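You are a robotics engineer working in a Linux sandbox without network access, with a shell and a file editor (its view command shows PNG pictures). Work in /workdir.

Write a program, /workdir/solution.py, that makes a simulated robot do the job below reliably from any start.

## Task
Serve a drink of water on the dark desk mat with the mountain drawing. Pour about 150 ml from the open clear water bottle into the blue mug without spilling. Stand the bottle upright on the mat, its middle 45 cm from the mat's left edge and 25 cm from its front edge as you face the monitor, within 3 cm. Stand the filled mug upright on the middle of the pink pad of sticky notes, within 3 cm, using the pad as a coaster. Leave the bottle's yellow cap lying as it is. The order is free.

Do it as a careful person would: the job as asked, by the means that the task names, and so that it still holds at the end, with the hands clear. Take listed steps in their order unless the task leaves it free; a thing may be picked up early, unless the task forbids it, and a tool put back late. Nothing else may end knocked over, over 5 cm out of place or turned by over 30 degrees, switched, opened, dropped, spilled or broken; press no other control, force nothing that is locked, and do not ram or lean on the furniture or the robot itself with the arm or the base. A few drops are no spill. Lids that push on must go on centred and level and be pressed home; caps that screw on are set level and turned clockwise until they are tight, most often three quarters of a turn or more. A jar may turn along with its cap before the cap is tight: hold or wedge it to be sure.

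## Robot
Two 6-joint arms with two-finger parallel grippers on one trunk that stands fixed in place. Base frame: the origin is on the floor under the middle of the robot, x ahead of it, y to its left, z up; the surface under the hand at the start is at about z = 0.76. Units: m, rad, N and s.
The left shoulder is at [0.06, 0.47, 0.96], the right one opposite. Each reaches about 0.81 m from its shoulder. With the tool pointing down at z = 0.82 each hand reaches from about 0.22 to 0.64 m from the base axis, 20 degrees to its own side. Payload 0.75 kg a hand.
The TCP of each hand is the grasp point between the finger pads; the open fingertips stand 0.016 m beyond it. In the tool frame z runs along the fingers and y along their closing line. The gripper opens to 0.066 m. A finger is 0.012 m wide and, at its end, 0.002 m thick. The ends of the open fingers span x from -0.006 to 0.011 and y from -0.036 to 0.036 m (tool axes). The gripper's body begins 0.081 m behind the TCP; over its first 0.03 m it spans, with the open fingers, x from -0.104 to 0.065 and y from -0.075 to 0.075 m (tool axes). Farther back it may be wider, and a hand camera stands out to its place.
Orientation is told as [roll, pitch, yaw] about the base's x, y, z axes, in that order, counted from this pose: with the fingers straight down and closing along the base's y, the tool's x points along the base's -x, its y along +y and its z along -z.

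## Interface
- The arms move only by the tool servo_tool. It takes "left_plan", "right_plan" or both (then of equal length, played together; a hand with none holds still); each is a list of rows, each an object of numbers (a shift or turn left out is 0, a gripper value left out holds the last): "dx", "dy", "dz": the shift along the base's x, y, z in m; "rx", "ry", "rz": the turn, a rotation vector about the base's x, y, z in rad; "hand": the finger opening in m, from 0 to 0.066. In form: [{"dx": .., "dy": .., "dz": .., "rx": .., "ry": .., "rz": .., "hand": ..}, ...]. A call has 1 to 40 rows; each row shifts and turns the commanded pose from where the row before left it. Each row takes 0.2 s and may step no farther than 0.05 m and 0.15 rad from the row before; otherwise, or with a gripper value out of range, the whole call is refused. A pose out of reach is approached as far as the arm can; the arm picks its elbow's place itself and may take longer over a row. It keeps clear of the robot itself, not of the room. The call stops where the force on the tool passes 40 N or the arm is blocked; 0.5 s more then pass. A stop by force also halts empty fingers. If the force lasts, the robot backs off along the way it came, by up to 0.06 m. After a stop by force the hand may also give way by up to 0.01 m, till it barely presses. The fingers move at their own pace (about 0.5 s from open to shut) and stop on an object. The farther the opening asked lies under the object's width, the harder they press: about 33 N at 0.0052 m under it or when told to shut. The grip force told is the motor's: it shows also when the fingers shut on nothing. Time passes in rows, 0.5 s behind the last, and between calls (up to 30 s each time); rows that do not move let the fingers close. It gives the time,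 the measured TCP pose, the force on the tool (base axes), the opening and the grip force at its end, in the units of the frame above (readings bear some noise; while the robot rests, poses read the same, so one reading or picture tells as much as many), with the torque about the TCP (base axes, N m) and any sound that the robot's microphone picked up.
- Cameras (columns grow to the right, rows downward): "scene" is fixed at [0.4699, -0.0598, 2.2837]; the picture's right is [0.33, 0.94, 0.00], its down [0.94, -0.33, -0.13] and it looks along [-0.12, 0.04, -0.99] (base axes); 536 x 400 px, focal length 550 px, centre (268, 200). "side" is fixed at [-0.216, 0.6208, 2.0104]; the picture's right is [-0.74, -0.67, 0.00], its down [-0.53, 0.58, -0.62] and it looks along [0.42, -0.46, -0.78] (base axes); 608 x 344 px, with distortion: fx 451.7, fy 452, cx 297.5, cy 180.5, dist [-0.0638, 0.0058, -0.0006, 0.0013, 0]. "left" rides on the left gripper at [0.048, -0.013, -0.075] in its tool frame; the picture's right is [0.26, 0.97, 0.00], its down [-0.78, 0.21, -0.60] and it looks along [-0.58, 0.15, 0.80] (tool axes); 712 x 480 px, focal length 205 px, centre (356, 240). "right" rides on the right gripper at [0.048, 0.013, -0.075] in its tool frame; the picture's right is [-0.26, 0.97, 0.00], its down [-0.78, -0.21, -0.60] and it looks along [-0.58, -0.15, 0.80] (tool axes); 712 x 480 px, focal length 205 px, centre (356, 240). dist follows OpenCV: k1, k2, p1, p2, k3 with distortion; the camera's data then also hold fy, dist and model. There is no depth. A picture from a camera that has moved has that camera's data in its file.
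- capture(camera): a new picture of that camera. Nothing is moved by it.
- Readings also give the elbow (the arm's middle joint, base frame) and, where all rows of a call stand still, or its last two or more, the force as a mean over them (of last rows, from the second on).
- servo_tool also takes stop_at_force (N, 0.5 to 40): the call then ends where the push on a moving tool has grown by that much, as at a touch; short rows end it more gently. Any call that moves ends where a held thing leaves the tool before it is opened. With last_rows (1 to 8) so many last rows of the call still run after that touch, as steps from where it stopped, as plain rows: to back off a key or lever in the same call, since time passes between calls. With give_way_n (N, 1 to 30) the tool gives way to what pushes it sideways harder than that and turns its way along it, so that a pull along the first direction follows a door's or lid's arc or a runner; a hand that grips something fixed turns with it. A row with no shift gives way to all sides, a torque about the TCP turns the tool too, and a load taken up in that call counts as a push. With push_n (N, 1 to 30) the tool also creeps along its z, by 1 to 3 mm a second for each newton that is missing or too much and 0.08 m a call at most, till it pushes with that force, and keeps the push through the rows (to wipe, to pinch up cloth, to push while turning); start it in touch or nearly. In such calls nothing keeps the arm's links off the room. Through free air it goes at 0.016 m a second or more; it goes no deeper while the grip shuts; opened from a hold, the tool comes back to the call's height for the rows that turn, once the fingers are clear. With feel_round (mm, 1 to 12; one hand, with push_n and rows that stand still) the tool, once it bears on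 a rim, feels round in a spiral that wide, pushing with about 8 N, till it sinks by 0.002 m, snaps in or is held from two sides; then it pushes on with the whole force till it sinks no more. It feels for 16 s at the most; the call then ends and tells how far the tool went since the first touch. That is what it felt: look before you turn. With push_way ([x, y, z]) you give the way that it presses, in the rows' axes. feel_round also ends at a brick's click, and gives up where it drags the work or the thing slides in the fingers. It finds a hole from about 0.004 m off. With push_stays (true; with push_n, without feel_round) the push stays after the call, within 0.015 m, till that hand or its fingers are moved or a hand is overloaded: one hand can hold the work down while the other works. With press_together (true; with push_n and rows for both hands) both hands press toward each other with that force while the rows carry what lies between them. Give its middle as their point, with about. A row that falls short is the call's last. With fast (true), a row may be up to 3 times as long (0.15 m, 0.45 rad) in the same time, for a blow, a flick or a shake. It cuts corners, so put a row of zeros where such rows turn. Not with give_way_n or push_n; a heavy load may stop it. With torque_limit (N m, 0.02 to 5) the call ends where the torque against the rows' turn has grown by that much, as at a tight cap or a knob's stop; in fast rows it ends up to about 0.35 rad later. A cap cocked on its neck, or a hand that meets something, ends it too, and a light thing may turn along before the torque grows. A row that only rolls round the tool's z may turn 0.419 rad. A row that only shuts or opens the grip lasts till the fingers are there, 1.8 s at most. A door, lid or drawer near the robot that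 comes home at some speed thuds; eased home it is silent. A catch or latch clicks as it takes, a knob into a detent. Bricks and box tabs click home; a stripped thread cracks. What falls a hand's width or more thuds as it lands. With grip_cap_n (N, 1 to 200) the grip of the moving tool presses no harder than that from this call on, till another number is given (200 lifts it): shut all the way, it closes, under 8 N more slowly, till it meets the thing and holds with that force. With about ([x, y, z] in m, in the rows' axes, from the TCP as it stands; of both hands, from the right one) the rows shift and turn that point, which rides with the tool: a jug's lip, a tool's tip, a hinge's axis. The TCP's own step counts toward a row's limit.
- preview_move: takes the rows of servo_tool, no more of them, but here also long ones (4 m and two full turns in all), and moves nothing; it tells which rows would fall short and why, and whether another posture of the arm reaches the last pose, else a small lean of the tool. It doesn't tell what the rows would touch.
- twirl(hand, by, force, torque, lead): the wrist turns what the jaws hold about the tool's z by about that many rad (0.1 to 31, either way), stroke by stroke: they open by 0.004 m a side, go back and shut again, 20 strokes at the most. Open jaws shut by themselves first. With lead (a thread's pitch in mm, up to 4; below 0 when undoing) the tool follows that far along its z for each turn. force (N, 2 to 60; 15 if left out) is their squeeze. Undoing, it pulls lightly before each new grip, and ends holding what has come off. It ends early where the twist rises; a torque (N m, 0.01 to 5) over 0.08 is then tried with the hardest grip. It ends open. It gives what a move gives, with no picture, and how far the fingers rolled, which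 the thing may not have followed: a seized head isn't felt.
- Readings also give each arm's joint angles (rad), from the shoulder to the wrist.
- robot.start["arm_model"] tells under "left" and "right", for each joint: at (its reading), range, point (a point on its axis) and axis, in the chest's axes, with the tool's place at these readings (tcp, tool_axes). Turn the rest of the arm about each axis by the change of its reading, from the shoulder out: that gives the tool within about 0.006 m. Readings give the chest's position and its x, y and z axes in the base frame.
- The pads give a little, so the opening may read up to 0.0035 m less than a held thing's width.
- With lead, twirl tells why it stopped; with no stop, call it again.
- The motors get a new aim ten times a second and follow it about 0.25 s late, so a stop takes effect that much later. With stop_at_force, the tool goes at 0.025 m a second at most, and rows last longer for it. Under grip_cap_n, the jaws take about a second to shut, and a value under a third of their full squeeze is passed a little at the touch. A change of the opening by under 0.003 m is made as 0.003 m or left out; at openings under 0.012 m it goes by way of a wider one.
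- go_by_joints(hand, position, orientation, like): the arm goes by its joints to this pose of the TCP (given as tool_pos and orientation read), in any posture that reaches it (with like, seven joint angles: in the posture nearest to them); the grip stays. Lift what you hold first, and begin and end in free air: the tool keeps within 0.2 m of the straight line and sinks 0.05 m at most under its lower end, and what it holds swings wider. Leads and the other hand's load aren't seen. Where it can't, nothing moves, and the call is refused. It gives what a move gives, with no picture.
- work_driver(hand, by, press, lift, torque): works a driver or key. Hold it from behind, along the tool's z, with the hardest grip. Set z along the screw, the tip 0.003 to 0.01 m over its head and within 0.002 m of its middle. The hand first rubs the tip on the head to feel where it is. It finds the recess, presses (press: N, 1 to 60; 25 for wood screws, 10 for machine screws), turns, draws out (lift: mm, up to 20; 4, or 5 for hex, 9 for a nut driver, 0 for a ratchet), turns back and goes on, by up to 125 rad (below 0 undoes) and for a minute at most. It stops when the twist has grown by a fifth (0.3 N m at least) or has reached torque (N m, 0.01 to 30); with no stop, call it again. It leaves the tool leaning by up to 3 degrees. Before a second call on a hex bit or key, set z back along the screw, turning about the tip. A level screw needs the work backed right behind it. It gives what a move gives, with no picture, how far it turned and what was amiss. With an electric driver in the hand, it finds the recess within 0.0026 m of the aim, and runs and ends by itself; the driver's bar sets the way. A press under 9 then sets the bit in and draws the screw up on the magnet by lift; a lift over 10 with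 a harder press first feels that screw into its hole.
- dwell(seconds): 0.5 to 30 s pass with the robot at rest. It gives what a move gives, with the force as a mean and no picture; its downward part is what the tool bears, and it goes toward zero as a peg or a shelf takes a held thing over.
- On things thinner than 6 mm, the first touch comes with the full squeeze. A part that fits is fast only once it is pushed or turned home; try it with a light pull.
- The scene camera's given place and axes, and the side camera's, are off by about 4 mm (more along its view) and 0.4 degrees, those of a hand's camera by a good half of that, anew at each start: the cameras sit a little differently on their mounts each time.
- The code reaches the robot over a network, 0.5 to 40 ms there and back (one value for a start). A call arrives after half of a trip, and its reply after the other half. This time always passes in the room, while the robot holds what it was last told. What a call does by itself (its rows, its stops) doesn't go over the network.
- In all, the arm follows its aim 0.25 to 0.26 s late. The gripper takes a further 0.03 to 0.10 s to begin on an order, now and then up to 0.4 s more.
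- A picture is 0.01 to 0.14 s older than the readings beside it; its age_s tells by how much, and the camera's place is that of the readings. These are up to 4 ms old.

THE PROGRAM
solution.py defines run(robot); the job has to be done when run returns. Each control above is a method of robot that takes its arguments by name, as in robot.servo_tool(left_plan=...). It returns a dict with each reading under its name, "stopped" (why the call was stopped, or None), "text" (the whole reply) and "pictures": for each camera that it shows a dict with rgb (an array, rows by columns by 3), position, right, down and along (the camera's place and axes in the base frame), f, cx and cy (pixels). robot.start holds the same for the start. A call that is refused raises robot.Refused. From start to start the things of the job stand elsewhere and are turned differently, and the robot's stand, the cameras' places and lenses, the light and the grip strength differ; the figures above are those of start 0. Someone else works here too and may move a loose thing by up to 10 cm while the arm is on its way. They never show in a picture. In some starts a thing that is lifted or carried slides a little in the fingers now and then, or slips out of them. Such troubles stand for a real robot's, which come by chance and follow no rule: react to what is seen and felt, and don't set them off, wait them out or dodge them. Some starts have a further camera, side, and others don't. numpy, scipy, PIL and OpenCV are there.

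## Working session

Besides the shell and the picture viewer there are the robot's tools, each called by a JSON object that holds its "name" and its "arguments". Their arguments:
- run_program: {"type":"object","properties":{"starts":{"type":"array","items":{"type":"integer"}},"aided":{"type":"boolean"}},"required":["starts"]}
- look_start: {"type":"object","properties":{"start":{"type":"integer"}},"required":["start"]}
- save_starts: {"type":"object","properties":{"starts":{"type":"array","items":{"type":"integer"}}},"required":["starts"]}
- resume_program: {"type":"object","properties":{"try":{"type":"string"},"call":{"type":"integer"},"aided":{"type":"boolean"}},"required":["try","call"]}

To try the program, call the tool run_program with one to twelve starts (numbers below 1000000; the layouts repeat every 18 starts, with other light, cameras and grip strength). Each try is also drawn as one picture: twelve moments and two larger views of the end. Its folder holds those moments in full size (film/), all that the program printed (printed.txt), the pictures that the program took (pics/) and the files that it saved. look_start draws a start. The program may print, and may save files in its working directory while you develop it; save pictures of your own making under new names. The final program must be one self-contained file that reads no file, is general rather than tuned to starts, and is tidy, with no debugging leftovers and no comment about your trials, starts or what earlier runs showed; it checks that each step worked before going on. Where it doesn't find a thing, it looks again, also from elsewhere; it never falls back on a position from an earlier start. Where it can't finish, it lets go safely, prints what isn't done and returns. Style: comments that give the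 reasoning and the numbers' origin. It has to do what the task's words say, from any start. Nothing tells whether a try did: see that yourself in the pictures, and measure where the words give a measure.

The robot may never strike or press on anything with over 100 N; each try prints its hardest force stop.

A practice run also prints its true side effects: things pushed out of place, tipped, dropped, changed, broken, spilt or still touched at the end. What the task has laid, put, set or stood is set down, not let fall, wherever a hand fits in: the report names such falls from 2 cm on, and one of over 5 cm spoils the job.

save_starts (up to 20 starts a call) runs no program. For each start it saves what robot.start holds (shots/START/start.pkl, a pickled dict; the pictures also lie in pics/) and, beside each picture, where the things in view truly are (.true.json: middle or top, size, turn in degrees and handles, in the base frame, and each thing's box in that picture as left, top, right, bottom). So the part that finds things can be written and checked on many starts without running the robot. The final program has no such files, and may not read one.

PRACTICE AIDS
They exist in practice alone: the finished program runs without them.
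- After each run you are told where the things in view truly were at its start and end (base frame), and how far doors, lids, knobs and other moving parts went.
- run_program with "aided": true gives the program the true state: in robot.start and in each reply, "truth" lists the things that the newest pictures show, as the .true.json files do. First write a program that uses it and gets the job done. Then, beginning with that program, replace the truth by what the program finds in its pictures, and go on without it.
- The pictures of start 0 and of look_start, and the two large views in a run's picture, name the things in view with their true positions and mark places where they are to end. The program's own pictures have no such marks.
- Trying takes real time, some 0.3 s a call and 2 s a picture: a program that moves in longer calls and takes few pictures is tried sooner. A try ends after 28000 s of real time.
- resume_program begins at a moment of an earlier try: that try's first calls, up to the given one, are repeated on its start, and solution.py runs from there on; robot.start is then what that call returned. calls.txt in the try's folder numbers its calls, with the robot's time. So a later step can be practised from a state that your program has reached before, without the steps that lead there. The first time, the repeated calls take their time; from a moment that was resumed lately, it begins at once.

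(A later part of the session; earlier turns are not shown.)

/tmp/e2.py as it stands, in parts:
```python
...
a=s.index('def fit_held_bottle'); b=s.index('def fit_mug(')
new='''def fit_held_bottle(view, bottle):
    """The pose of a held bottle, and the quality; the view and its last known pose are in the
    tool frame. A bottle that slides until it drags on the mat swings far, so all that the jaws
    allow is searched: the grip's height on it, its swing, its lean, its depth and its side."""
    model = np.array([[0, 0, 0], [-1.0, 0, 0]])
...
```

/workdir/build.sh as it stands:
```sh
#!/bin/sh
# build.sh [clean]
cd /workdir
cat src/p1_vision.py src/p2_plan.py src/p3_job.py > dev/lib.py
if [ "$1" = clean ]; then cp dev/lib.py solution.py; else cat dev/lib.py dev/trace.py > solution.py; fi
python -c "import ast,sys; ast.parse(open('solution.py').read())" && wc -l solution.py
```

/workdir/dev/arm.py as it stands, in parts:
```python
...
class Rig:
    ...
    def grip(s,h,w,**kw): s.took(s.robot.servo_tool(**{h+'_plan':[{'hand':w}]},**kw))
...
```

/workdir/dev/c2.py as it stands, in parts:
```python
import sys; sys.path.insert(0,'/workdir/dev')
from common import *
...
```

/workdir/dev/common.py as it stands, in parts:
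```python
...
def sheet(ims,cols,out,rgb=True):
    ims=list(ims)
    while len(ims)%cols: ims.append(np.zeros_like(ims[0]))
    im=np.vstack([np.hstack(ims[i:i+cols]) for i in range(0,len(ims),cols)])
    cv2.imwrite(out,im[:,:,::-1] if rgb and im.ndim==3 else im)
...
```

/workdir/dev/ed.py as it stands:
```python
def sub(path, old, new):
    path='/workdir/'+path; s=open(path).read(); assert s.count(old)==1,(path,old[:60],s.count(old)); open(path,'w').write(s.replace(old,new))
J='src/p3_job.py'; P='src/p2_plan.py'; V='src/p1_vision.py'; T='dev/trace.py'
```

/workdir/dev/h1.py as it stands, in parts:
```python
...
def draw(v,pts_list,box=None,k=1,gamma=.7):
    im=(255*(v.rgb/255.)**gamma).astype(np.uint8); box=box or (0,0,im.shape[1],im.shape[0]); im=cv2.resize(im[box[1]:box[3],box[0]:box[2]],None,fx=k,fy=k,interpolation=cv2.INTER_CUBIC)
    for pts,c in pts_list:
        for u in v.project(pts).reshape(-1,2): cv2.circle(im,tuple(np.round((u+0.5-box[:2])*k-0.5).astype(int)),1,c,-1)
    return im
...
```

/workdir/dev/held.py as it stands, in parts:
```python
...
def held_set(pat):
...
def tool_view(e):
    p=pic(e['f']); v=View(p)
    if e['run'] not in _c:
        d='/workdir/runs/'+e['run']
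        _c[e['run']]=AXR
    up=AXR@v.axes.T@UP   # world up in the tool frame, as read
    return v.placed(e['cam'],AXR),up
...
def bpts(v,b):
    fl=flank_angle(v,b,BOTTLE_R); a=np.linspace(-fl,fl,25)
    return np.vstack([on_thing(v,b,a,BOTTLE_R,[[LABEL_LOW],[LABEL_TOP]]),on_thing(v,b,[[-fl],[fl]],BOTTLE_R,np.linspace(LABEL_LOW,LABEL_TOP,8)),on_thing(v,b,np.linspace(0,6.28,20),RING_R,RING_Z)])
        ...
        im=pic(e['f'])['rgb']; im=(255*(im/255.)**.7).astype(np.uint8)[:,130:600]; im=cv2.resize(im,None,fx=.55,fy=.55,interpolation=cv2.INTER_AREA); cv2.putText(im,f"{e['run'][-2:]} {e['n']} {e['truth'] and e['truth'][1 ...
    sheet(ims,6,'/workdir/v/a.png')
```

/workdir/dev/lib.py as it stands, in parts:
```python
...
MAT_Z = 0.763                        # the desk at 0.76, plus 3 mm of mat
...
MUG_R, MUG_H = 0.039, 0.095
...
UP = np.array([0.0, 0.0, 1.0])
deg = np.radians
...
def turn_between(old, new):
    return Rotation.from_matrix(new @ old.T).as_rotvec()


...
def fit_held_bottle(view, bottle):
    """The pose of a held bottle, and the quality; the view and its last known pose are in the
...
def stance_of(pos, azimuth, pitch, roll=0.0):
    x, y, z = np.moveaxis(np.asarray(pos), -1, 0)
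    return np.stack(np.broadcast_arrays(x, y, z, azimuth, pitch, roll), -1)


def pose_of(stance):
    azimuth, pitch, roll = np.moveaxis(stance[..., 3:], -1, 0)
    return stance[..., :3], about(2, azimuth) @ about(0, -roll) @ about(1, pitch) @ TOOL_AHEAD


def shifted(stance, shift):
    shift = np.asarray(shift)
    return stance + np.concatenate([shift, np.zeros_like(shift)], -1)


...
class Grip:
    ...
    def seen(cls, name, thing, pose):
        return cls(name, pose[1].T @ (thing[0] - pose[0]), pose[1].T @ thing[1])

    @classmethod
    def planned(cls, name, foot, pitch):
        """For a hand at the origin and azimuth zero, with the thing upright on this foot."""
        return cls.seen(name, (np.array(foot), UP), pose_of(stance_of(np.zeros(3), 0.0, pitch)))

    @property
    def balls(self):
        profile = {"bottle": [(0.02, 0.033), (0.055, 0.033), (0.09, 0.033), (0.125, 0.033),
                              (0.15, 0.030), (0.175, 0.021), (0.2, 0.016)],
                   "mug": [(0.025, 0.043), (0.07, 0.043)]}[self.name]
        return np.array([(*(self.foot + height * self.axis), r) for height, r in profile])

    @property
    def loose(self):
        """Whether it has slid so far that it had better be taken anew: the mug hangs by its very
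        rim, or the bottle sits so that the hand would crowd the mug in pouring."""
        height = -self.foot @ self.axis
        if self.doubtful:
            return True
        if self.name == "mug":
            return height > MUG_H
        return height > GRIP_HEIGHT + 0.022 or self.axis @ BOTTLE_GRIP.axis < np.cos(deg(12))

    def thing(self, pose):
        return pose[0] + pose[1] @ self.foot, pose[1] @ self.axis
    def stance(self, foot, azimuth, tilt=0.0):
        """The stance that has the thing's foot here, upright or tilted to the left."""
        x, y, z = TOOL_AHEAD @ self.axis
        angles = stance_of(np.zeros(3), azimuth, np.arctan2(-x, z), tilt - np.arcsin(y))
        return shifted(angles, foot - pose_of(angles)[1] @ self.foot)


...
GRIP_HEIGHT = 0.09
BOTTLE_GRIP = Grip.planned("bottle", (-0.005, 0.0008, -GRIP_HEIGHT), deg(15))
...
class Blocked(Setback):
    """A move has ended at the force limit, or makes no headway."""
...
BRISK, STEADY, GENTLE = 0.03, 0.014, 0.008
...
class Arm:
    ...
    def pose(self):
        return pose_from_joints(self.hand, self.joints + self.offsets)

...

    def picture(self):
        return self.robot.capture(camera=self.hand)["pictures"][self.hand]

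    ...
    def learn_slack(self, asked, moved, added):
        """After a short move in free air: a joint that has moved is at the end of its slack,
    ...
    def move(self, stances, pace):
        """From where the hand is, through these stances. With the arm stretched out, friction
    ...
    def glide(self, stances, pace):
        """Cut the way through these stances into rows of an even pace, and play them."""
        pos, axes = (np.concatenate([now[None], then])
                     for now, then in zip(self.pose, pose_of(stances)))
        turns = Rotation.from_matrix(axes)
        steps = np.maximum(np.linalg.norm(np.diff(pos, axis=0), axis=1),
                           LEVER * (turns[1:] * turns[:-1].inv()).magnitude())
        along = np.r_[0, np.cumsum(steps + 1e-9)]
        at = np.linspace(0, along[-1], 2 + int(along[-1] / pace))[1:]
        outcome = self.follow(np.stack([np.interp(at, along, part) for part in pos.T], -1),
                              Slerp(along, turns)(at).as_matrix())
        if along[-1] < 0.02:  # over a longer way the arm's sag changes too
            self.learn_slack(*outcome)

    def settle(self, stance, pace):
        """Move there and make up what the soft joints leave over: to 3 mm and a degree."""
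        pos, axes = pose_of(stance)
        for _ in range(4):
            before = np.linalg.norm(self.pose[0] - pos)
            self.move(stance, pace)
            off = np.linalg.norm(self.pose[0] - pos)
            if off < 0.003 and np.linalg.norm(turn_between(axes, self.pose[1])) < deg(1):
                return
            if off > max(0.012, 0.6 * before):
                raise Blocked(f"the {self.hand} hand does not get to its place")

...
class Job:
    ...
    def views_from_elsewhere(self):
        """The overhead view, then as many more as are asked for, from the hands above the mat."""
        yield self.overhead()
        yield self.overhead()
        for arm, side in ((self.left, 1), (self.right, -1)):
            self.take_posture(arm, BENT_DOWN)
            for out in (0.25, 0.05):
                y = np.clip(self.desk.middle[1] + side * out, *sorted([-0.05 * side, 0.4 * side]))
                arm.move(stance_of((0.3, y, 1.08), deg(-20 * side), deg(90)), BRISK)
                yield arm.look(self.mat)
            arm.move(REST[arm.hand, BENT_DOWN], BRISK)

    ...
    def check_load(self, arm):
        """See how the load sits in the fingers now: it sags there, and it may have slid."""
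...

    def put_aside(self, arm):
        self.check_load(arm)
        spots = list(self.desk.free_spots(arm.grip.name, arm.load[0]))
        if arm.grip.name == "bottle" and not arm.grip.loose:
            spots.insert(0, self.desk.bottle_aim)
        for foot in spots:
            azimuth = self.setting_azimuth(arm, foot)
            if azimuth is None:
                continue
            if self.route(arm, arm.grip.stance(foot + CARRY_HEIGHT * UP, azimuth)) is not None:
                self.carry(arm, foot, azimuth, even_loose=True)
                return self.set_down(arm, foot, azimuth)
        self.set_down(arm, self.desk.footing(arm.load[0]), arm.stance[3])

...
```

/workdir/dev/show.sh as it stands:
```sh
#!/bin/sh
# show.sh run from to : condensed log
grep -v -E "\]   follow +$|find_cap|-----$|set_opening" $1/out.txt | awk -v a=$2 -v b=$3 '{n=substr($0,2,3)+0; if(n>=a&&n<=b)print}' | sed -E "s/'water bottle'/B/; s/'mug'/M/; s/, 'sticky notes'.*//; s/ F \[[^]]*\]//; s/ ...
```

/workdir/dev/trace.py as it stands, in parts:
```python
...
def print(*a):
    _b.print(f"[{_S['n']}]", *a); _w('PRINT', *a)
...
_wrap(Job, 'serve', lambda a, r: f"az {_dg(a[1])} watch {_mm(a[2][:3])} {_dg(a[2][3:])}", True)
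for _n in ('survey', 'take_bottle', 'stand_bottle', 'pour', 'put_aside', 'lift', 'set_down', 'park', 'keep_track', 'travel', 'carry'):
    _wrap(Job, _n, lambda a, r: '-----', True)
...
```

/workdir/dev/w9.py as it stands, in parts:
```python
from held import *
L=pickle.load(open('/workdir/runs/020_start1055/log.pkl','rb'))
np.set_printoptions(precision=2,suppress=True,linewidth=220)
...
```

```bash
cd /workdir; cp -r src /tmp/src_v11; cat > /tmp/e7.py <<'EOF'
import sys; sys.path.insert(0,'/workdir/dev')
from ed import *
sub(P,'''        angles = stance_of(np.zeros(3), azimuth, np.arctan2(-x, z), tilt - np.arcsin(y))
''','''        pitch = np.arctan2(-x, z)
        if self.name == "bottle":  # making up for more swing would straighten the wrist
            pitch = np.clip(pitch, 0, deg(28))
        angles = stance_of(np.zeros(3), azimuth, pitch, tilt - np.arcsin(y))
''')
sub(J,'''    def picture(self):''','''    def off_from(self, pos, axes):
        """The distance and the angle between the hand and this pose."""
        return np.linalg.norm(self.pose[0] - pos), np.linalg.norm(turn_between(axes, self.pose[1]))

    def picture(self):''')
sub(J,'''            self.learn_slack(*outcome)
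''','''            self.learn_slack(*outcome)
        distance, angle = self.off_from(pos[-1], axes[-1])
        if distance > 0.06 or angle > deg(8):  # twice what sag and friction leave over
            raise Blocked(f"the {self.hand} hand does not follow its way")
''')
sub(J,'''        pos, axes = pose_of(stance)
        for _ in range(4):
            before = np.linalg.norm(self.pose[0] - pos)
            self.move(stance, pace)
            off = np.linalg.norm(self.pose[0] - pos)
            if off < 0.003 and np.linalg.norm(turn_between(axes, self.pose[1])) < deg(1):
                return
            if off > max(0.012, 0.6 * before):
''','''        for _ in range(4):
            before, _ = self.off_from(*pose_of(stance))
            self.move(stance, pace)
            distance, angle = self.off_from(*pose_of(stance))
            if distance < 0.003 and angle < deg(1):
                return
            if distance > max(0.012, 0.6 * before):
''')
sub(J,'''    def put_aside(self, arm):
        self.check_load(arm)
''','''    def undo_swing(self, arm):
        """A load that has been dragged leans on the edge of its foot, and stands up again as
        the hand goes back over it. Going 8 mm lower first keeps that edge from skidding."""
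        foot, axis = arm.load
        if axis[2] < np.cos(deg(8)) and foot[2] < MAT_Z + 0.025:
            lowered = shifted(arm.stance, -0.008 * UP)
            arm.move([lowered, shifted(lowered, -arm.grip.height * axis * [1, 1, 0])], GENTLE)
            self.check_load(arm)

    def put_aside(self, arm):
        self.check_load(arm)
        self.undo_swing(arm)
''')
sub(P,'''    @property
    def loose(self):''','''    @property
    def height(self):
        """How far up the thing the fingers have it."""
        return -self.foot @ self.axis

    @property
    def loose(self):''')
sub(P,'''        height = -self.foot @ self.axis
        if self.doubtful:
            return True
        if self.name == "mug":
            return height > MUG_H
        return height > GRIP_HEIGHT + 0.022 or self.axis @ BOTTLE_GRIP.axis < np.cos(deg(12))
''','''        if self.name == "mug":
            return self.doubtful or self.height > MUG_H
        swung = self.axis @ BOTTLE_GRIP.axis < np.cos(deg(12))
        return self.doubtful or swung or self.height > GRIP_HEIGHT + 0.022
''')
sub(P,'''        return np.array([(*(self.foot + height * self.axis), r) for height, r in profile])''','''        return np.array([(*(self.foot + up * self.axis), radius) for up, radius in profile])''')
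sub(T,"'put_aside', ","'put_aside', 'undo_swing', ")
EOF
python /tmp/e7.py; ./build.sh; dev/show.sh runs/011_start1023 254 260 | grep -E "move|TEXT|PRINT"; dev/show.sh runs/020_start1052 85 104 | grep -E "truth|check_load|move|INJ|TEXT" | cut -c1-140;  grep -A3 INJECT runs/020_start105[347]/out.txt | cut -c1-150 | head -30
```

```text
1921 solution.py
[256 311.5] move left to [ 300. 39.6 1080. ] err(tool) [-0.6 0.7 8.2] rot [-1.9 0.7 -0. ] w 0.0659 sl [ 3. 16. 7. 2. 3. 2.] 
[258 313.8] move left to [ 300. -50. 1080.] err(tool) [28.9 29.9 28.5] rot [-0.2 -0.1 0. ] w 0.0659 sl [ 3. 16. 7. 2. 3. 2.] 
[260 319.3] move left to [ 240. 550. 1060.] err(tool) [ 2.5 0.4 -12.1] rot [ 2.4 -0.4 0.2] w 0.0659 sl [ 3. 16. 7. 2. 3. 2.] 
[ 85 105.3] move right to [ 432.3 -317.8 878.2] err(tool) [ 1.5 0.5 -1. ] rot [ 0.1 -0. 0.2] w 0.0572 sl [ 2. 16. 7. 3. 5. 4.] 
[ 86 105.3] truth {B: ([427, -304, 897], 1), M: ([347, 9, 811], 0)
[ 87 105.3] truth {B: ([427, -304, 897], 0), M: ([347, 9, 811], 0)
[ 87 105.3] check_load bottle height 88.5 axis(tool) [-55. 0.6 -16.1] loose False foot [ 426.6 -317. 788.4] tilt 0.7 (1.4s)
[ 87 105.3] INJECT before
[ 88 108.6] TEXT ['stopped in row 3 (right hand): the held thing left the tool; the commanded pose is now the measured one'] stopped in row 
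[ 90 111.3] move right to [ 438.6 -275.3 877.9] err(tool) [ -1.9 -11.2 4.1] rot [ 2.3 -0.5 -3.1] w 0.0545 sl [ 2. 16. 7. 3. 5. 4.] 
[ 91 111.3] truth {B: ([425, -275, 870], 23), M: ([347, 9, 811], 0)
[ 92 111.3] truth {B: ([425, -275, 870], 23), M: ([347, 9, 811], 0)
[ 92 111.3] check_load bottle height 119.9 axis(tool) [-50.2 3. -27.4] loose True foot [ 456. -302.2 759.8] tilt 14.7 (1.4s)
[ 93 111.3] truth {B: ([425, -275, 870], 23), M: ([347, 9, 811], 0)
[ 94 111.3] truth {B: ([425, -275, 870], 23), M: ([347, 9, 811], 0)
[ 94 111.3] check_load bottle height 119.9 axis(tool) [-50.2 3. -27.5] loose True foot [ 456.3 -302.2 759.8] tilt 14.9 (1.6s)
[ 95 117] move right to [ 468.9 -302.9 912.9] err(tool) [16.5 8.6 1.5] rot [-1.6 1.6 2.1] w 0.0541 sl [ 2. 16. 7. 3. 5. 4.] 
[ 96 120] move right to [ 461.6 -326.5 905.5] err(tool) [-2.4 0.6 -1.5] rot [-0.4 0.3 1.6] w 0.0541 sl [ 2. 16. 7. 3. 5. 4.] 
[ 97 120] truth {B: ([449, -325, 909], 10), M: ([347, 9, 811], 0)
[ 98 120] truth {B: ([449, -325, 909], 10), M: ([347, 9, 811], 0)
[ 98 120] check_load bottle height 120.2 axis(tool) [-49.5 1.8 -28.7] loose True foot [ 446.7 -323.1 788.5] tilt 4.1 (1.5s)
[ 99 123.2] move right to [ 479.8 -330.9 913.2] err(tool) [-0.3 0.7 0.8] rot [-0.6 -0.1 0.4] w 0.0541 sl [ 2. 16. 7. 3. 5. 4.] 
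[100 123.2] truth {B: ([474, -334, 916], 11), M: ([347, 9, 811], 0)
[101 123.2] truth {B: ([474, -334, 916], 11), M: ([347, 9, 811], 0)
[101 123.2] check_load bottle height 120.1 axis(tool) [-49.5 1.9 -28.8] loose True foot [ 469.4 -336.3 792.9] tilt 0.6 (1.5s)
[102 126] move right to [ 479.8 -330.9 892.1] err(tool) [-0.6 0.1 -0.5] rot [-0. -0.2 -0.4] w 0.0541 sl [ 2. 16. 7. 3. 5. 4.] 
runs/020_start1053/out.txt:[ 66   79.2] INJECT before
runs/020_start1053/out.txt-[ 69   85.7]   follow load [ 418.2 -130.2  790. ] tilt 0.5 
runs/020_start1053/out.txt-[ 69   85.7]   move right to [ 418.4 -123.4  878.5] err(tool) [-0.7 -1.9 -1.9] rot [ 0.2 -0.1 -0.4] w 0.0567 F [-11.2, -7.2
runs/020_start1053/out.txt-[ 69   85.7] keep_track -----
--
runs/020_start1053/out.txt:[170  145.0] INJECT after
runs/020_start1053/out.txt-[173  150.7]   follow load [ 459.1 -101.4  793.7] tilt 0.4 
runs/020_start1053/out.txt-[173  150.7]   move right to [464.5 -98.7 884. ] err(tool) [-0.9  1.6  1.1] rot [-0.3  0.1 -0.4] w 0.0558 F [12.0, 10.0, -1
runs/020_start1053/out.txt-[173  150.7] keep_track -----
--
runs/020_start1054/out.txt:[ 35   45.8] INJECT before
runs/020_start1054/out.txt-[ 38   49.0]   follow load [ 464.3 -164.   796.3] tilt 0.5 
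runs/020_start1054/out.txt-[ 38   49.0]   move right to [ 468.9 -166.7  882. ] err(tool) [-3.1  1.6 -0.8] rot [-0.3 -0.3  0.4] w 0.0564 F [-2.1, -2.6,
runs/020_start1054/out.txt-[ 38   49.0] keep_track -----
--
runs/020_start1054/out.txt:[136  113.5] INJECT after
runs/020_start1054/out.txt-[139  118.8]   follow load [419.1  45.  793.4] tilt 0.3 
runs/020_start1054/out.txt-[139  118.8]   move right to [428.9  52.3 883.3] err(tool) [-3.3  1.4 -0.4] rot [-0.  -0.4 -0.3] w 0.0548 F [9.5, 16.9, -11
runs/020_start1054/out.txt-[139  118.8] keep_track -----
--
runs/020_start1057/out.txt:[ 71   84.8] INJECT before
runs/020_start1057/out.txt-[ 74   90.7]   follow load [ 359.5 -213.8  798.7] tilt 0.1 
runs/020_start1057/out.txt-[ 74   90.7]   move right to [ 363.5 -208.3  892.2] err(tool) [ 3.4  1.9 -0.2] rot [-0.2  0.1 -0.4] w 0.0570 F [-10.6, -5.4
runs/020_start1057/out.txt-[ 74   90.7] keep_track -----
--
runs/020_start1057/out.txt:[161  140.3] INJECT after
runs/020_start1057/out.txt-[164  145.2]   follow load [ 423.  -171.6  794.3] tilt 0.5 
runs/020_start1057/out.txt-[164  145.2]   move right to [ 426.8 -165.2  886.5] err(tool) [ 1.6 -1.1 -0.6] rot [ 0.1  0.1 -0.2] w 0.0568 F [-10.2, -8.0
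runs/020_start1057/out.txt-[164  145.2] keep_track -----
```

```bash
cd /workdir; cat > /tmp/e8.py <<'EOF'
import sys; sys.path.insert(0,'/workdir/dev')
from ed import *
sub(J,'''                y = np.clip(self.desk.middle[1] + side * out, *sorted([-0.05 * side, 0.4 * side]))
''','''                y = side * np.clip(side * self.desk.middle[1] + out, 0.06, 0.4)  # within reach
''')
EOF
python /tmp/e8.py; ./build.sh; cd dev; cat > w10.py <<'EOF'
from held import *
ims=[]
for e in held_set('020_start1052')+held_set('020_start1055'):
    if (e['run'][-2:],e['n']) in (('52',87),('52',92),('52',101),('55',81),('55',90),('55',142)):
        v,up=tool_view(e); b,q=fit_held_bottle(v,(BOTTLE_GRIP.foot,BOTTLE_GRIP.axis))
        print(e['run'],e['n'],q,'axis',np.degrees(np.arcsin(b[1])),'up(tool,read)',np.degrees(np.arcsin(up)),e['truth'])
        im=draw(v,[(bpts(v,b),(255,0,0))],(60,0,680,480)); cv2.putText(im,f"{e['run'][-4:]} {e['n']} {q:.2f}",(5,20),0,.6,(255,255,0),2); ims.append(im)
sheet(ims,3,'/workdir/v/a.png')
EOF
python w10.py
```

```text
1921 solution.py
020_start1052 87 1.8543738815461286 axis [-73.7   0.6 -16.3] up(tool,read) [-75.6   0.3 -14.4] ([427.0, -304.0, 897.0], 0)
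020_start1052 92 1.9372720961217031 axis [-61.3   3.  -28.5] up(tool,read) [-75.9  -3.7 -13.6] ([425.0, -275.0, 870.0], 23)
020_start1052 101 1.9679866291450419 axis [-59.8   1.9 -30.1] up(tool,read) [-60.5  -0.9 -29.5] ([474.0, -334.0, 916.0], 11)
020_start1055 81 1.662640705392298 axis [-50.5  -3.5 -39.3] up(tool,read) [-74.7   0.7 -15.3] ([456.0, -85.0, 867.0], 32)
020_start1055 90 1.5308460225475973 axis [-46.5  -1.2 -43.5] up(tool,read) [-48.6  -0.3 -41.4] ([455.0, -104.0, 914.0], 9)
020_start1055 142 1.532271030165433 axis [-46.3  -0.9 -43.7] up(tool,read) [-49.4   1.8 -40.6] ([449.0, -103.0, 920.0], 10)
```

View /workdir/v/a.png

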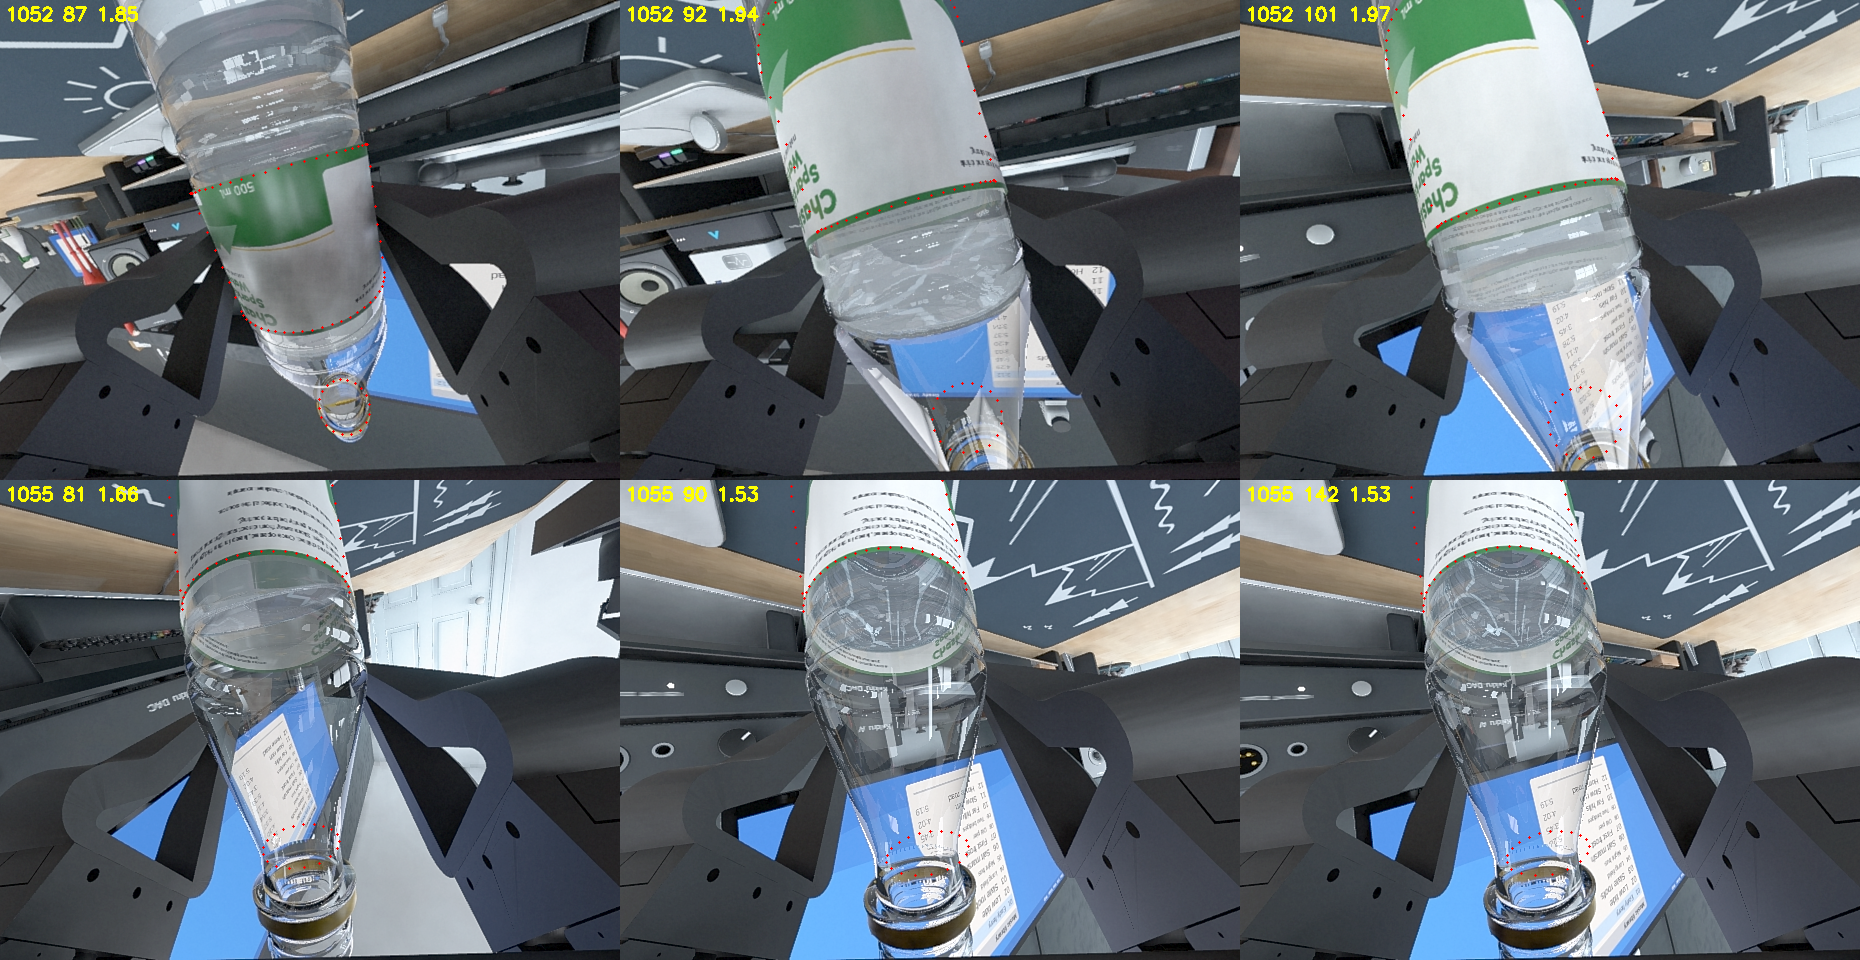

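```bash
cd /workdir; ls; wc -l src/*.py; cat build.sh
```

```text
build.sh
dev
pics
runs
shots
solution.py
src
start0
summ.py
v
  595 src/p1_vision.py
  509 src/p2_plan.py
  729 src/p3_job.py
 1833 total
#!/bin/sh
# build.sh [clean]
cd /workdir
cat src/p1_vision.py src/p2_plan.py src/p3_job.py > dev/lib.py
if [ "$1" = clean ]; then cp dev/lib.py solution.py; else cat dev/lib.py dev/trace.py > solution.py; fi
python -c "import ast,sys; ast.parse(open('solution.py').read())" && wc -l solution.py
```

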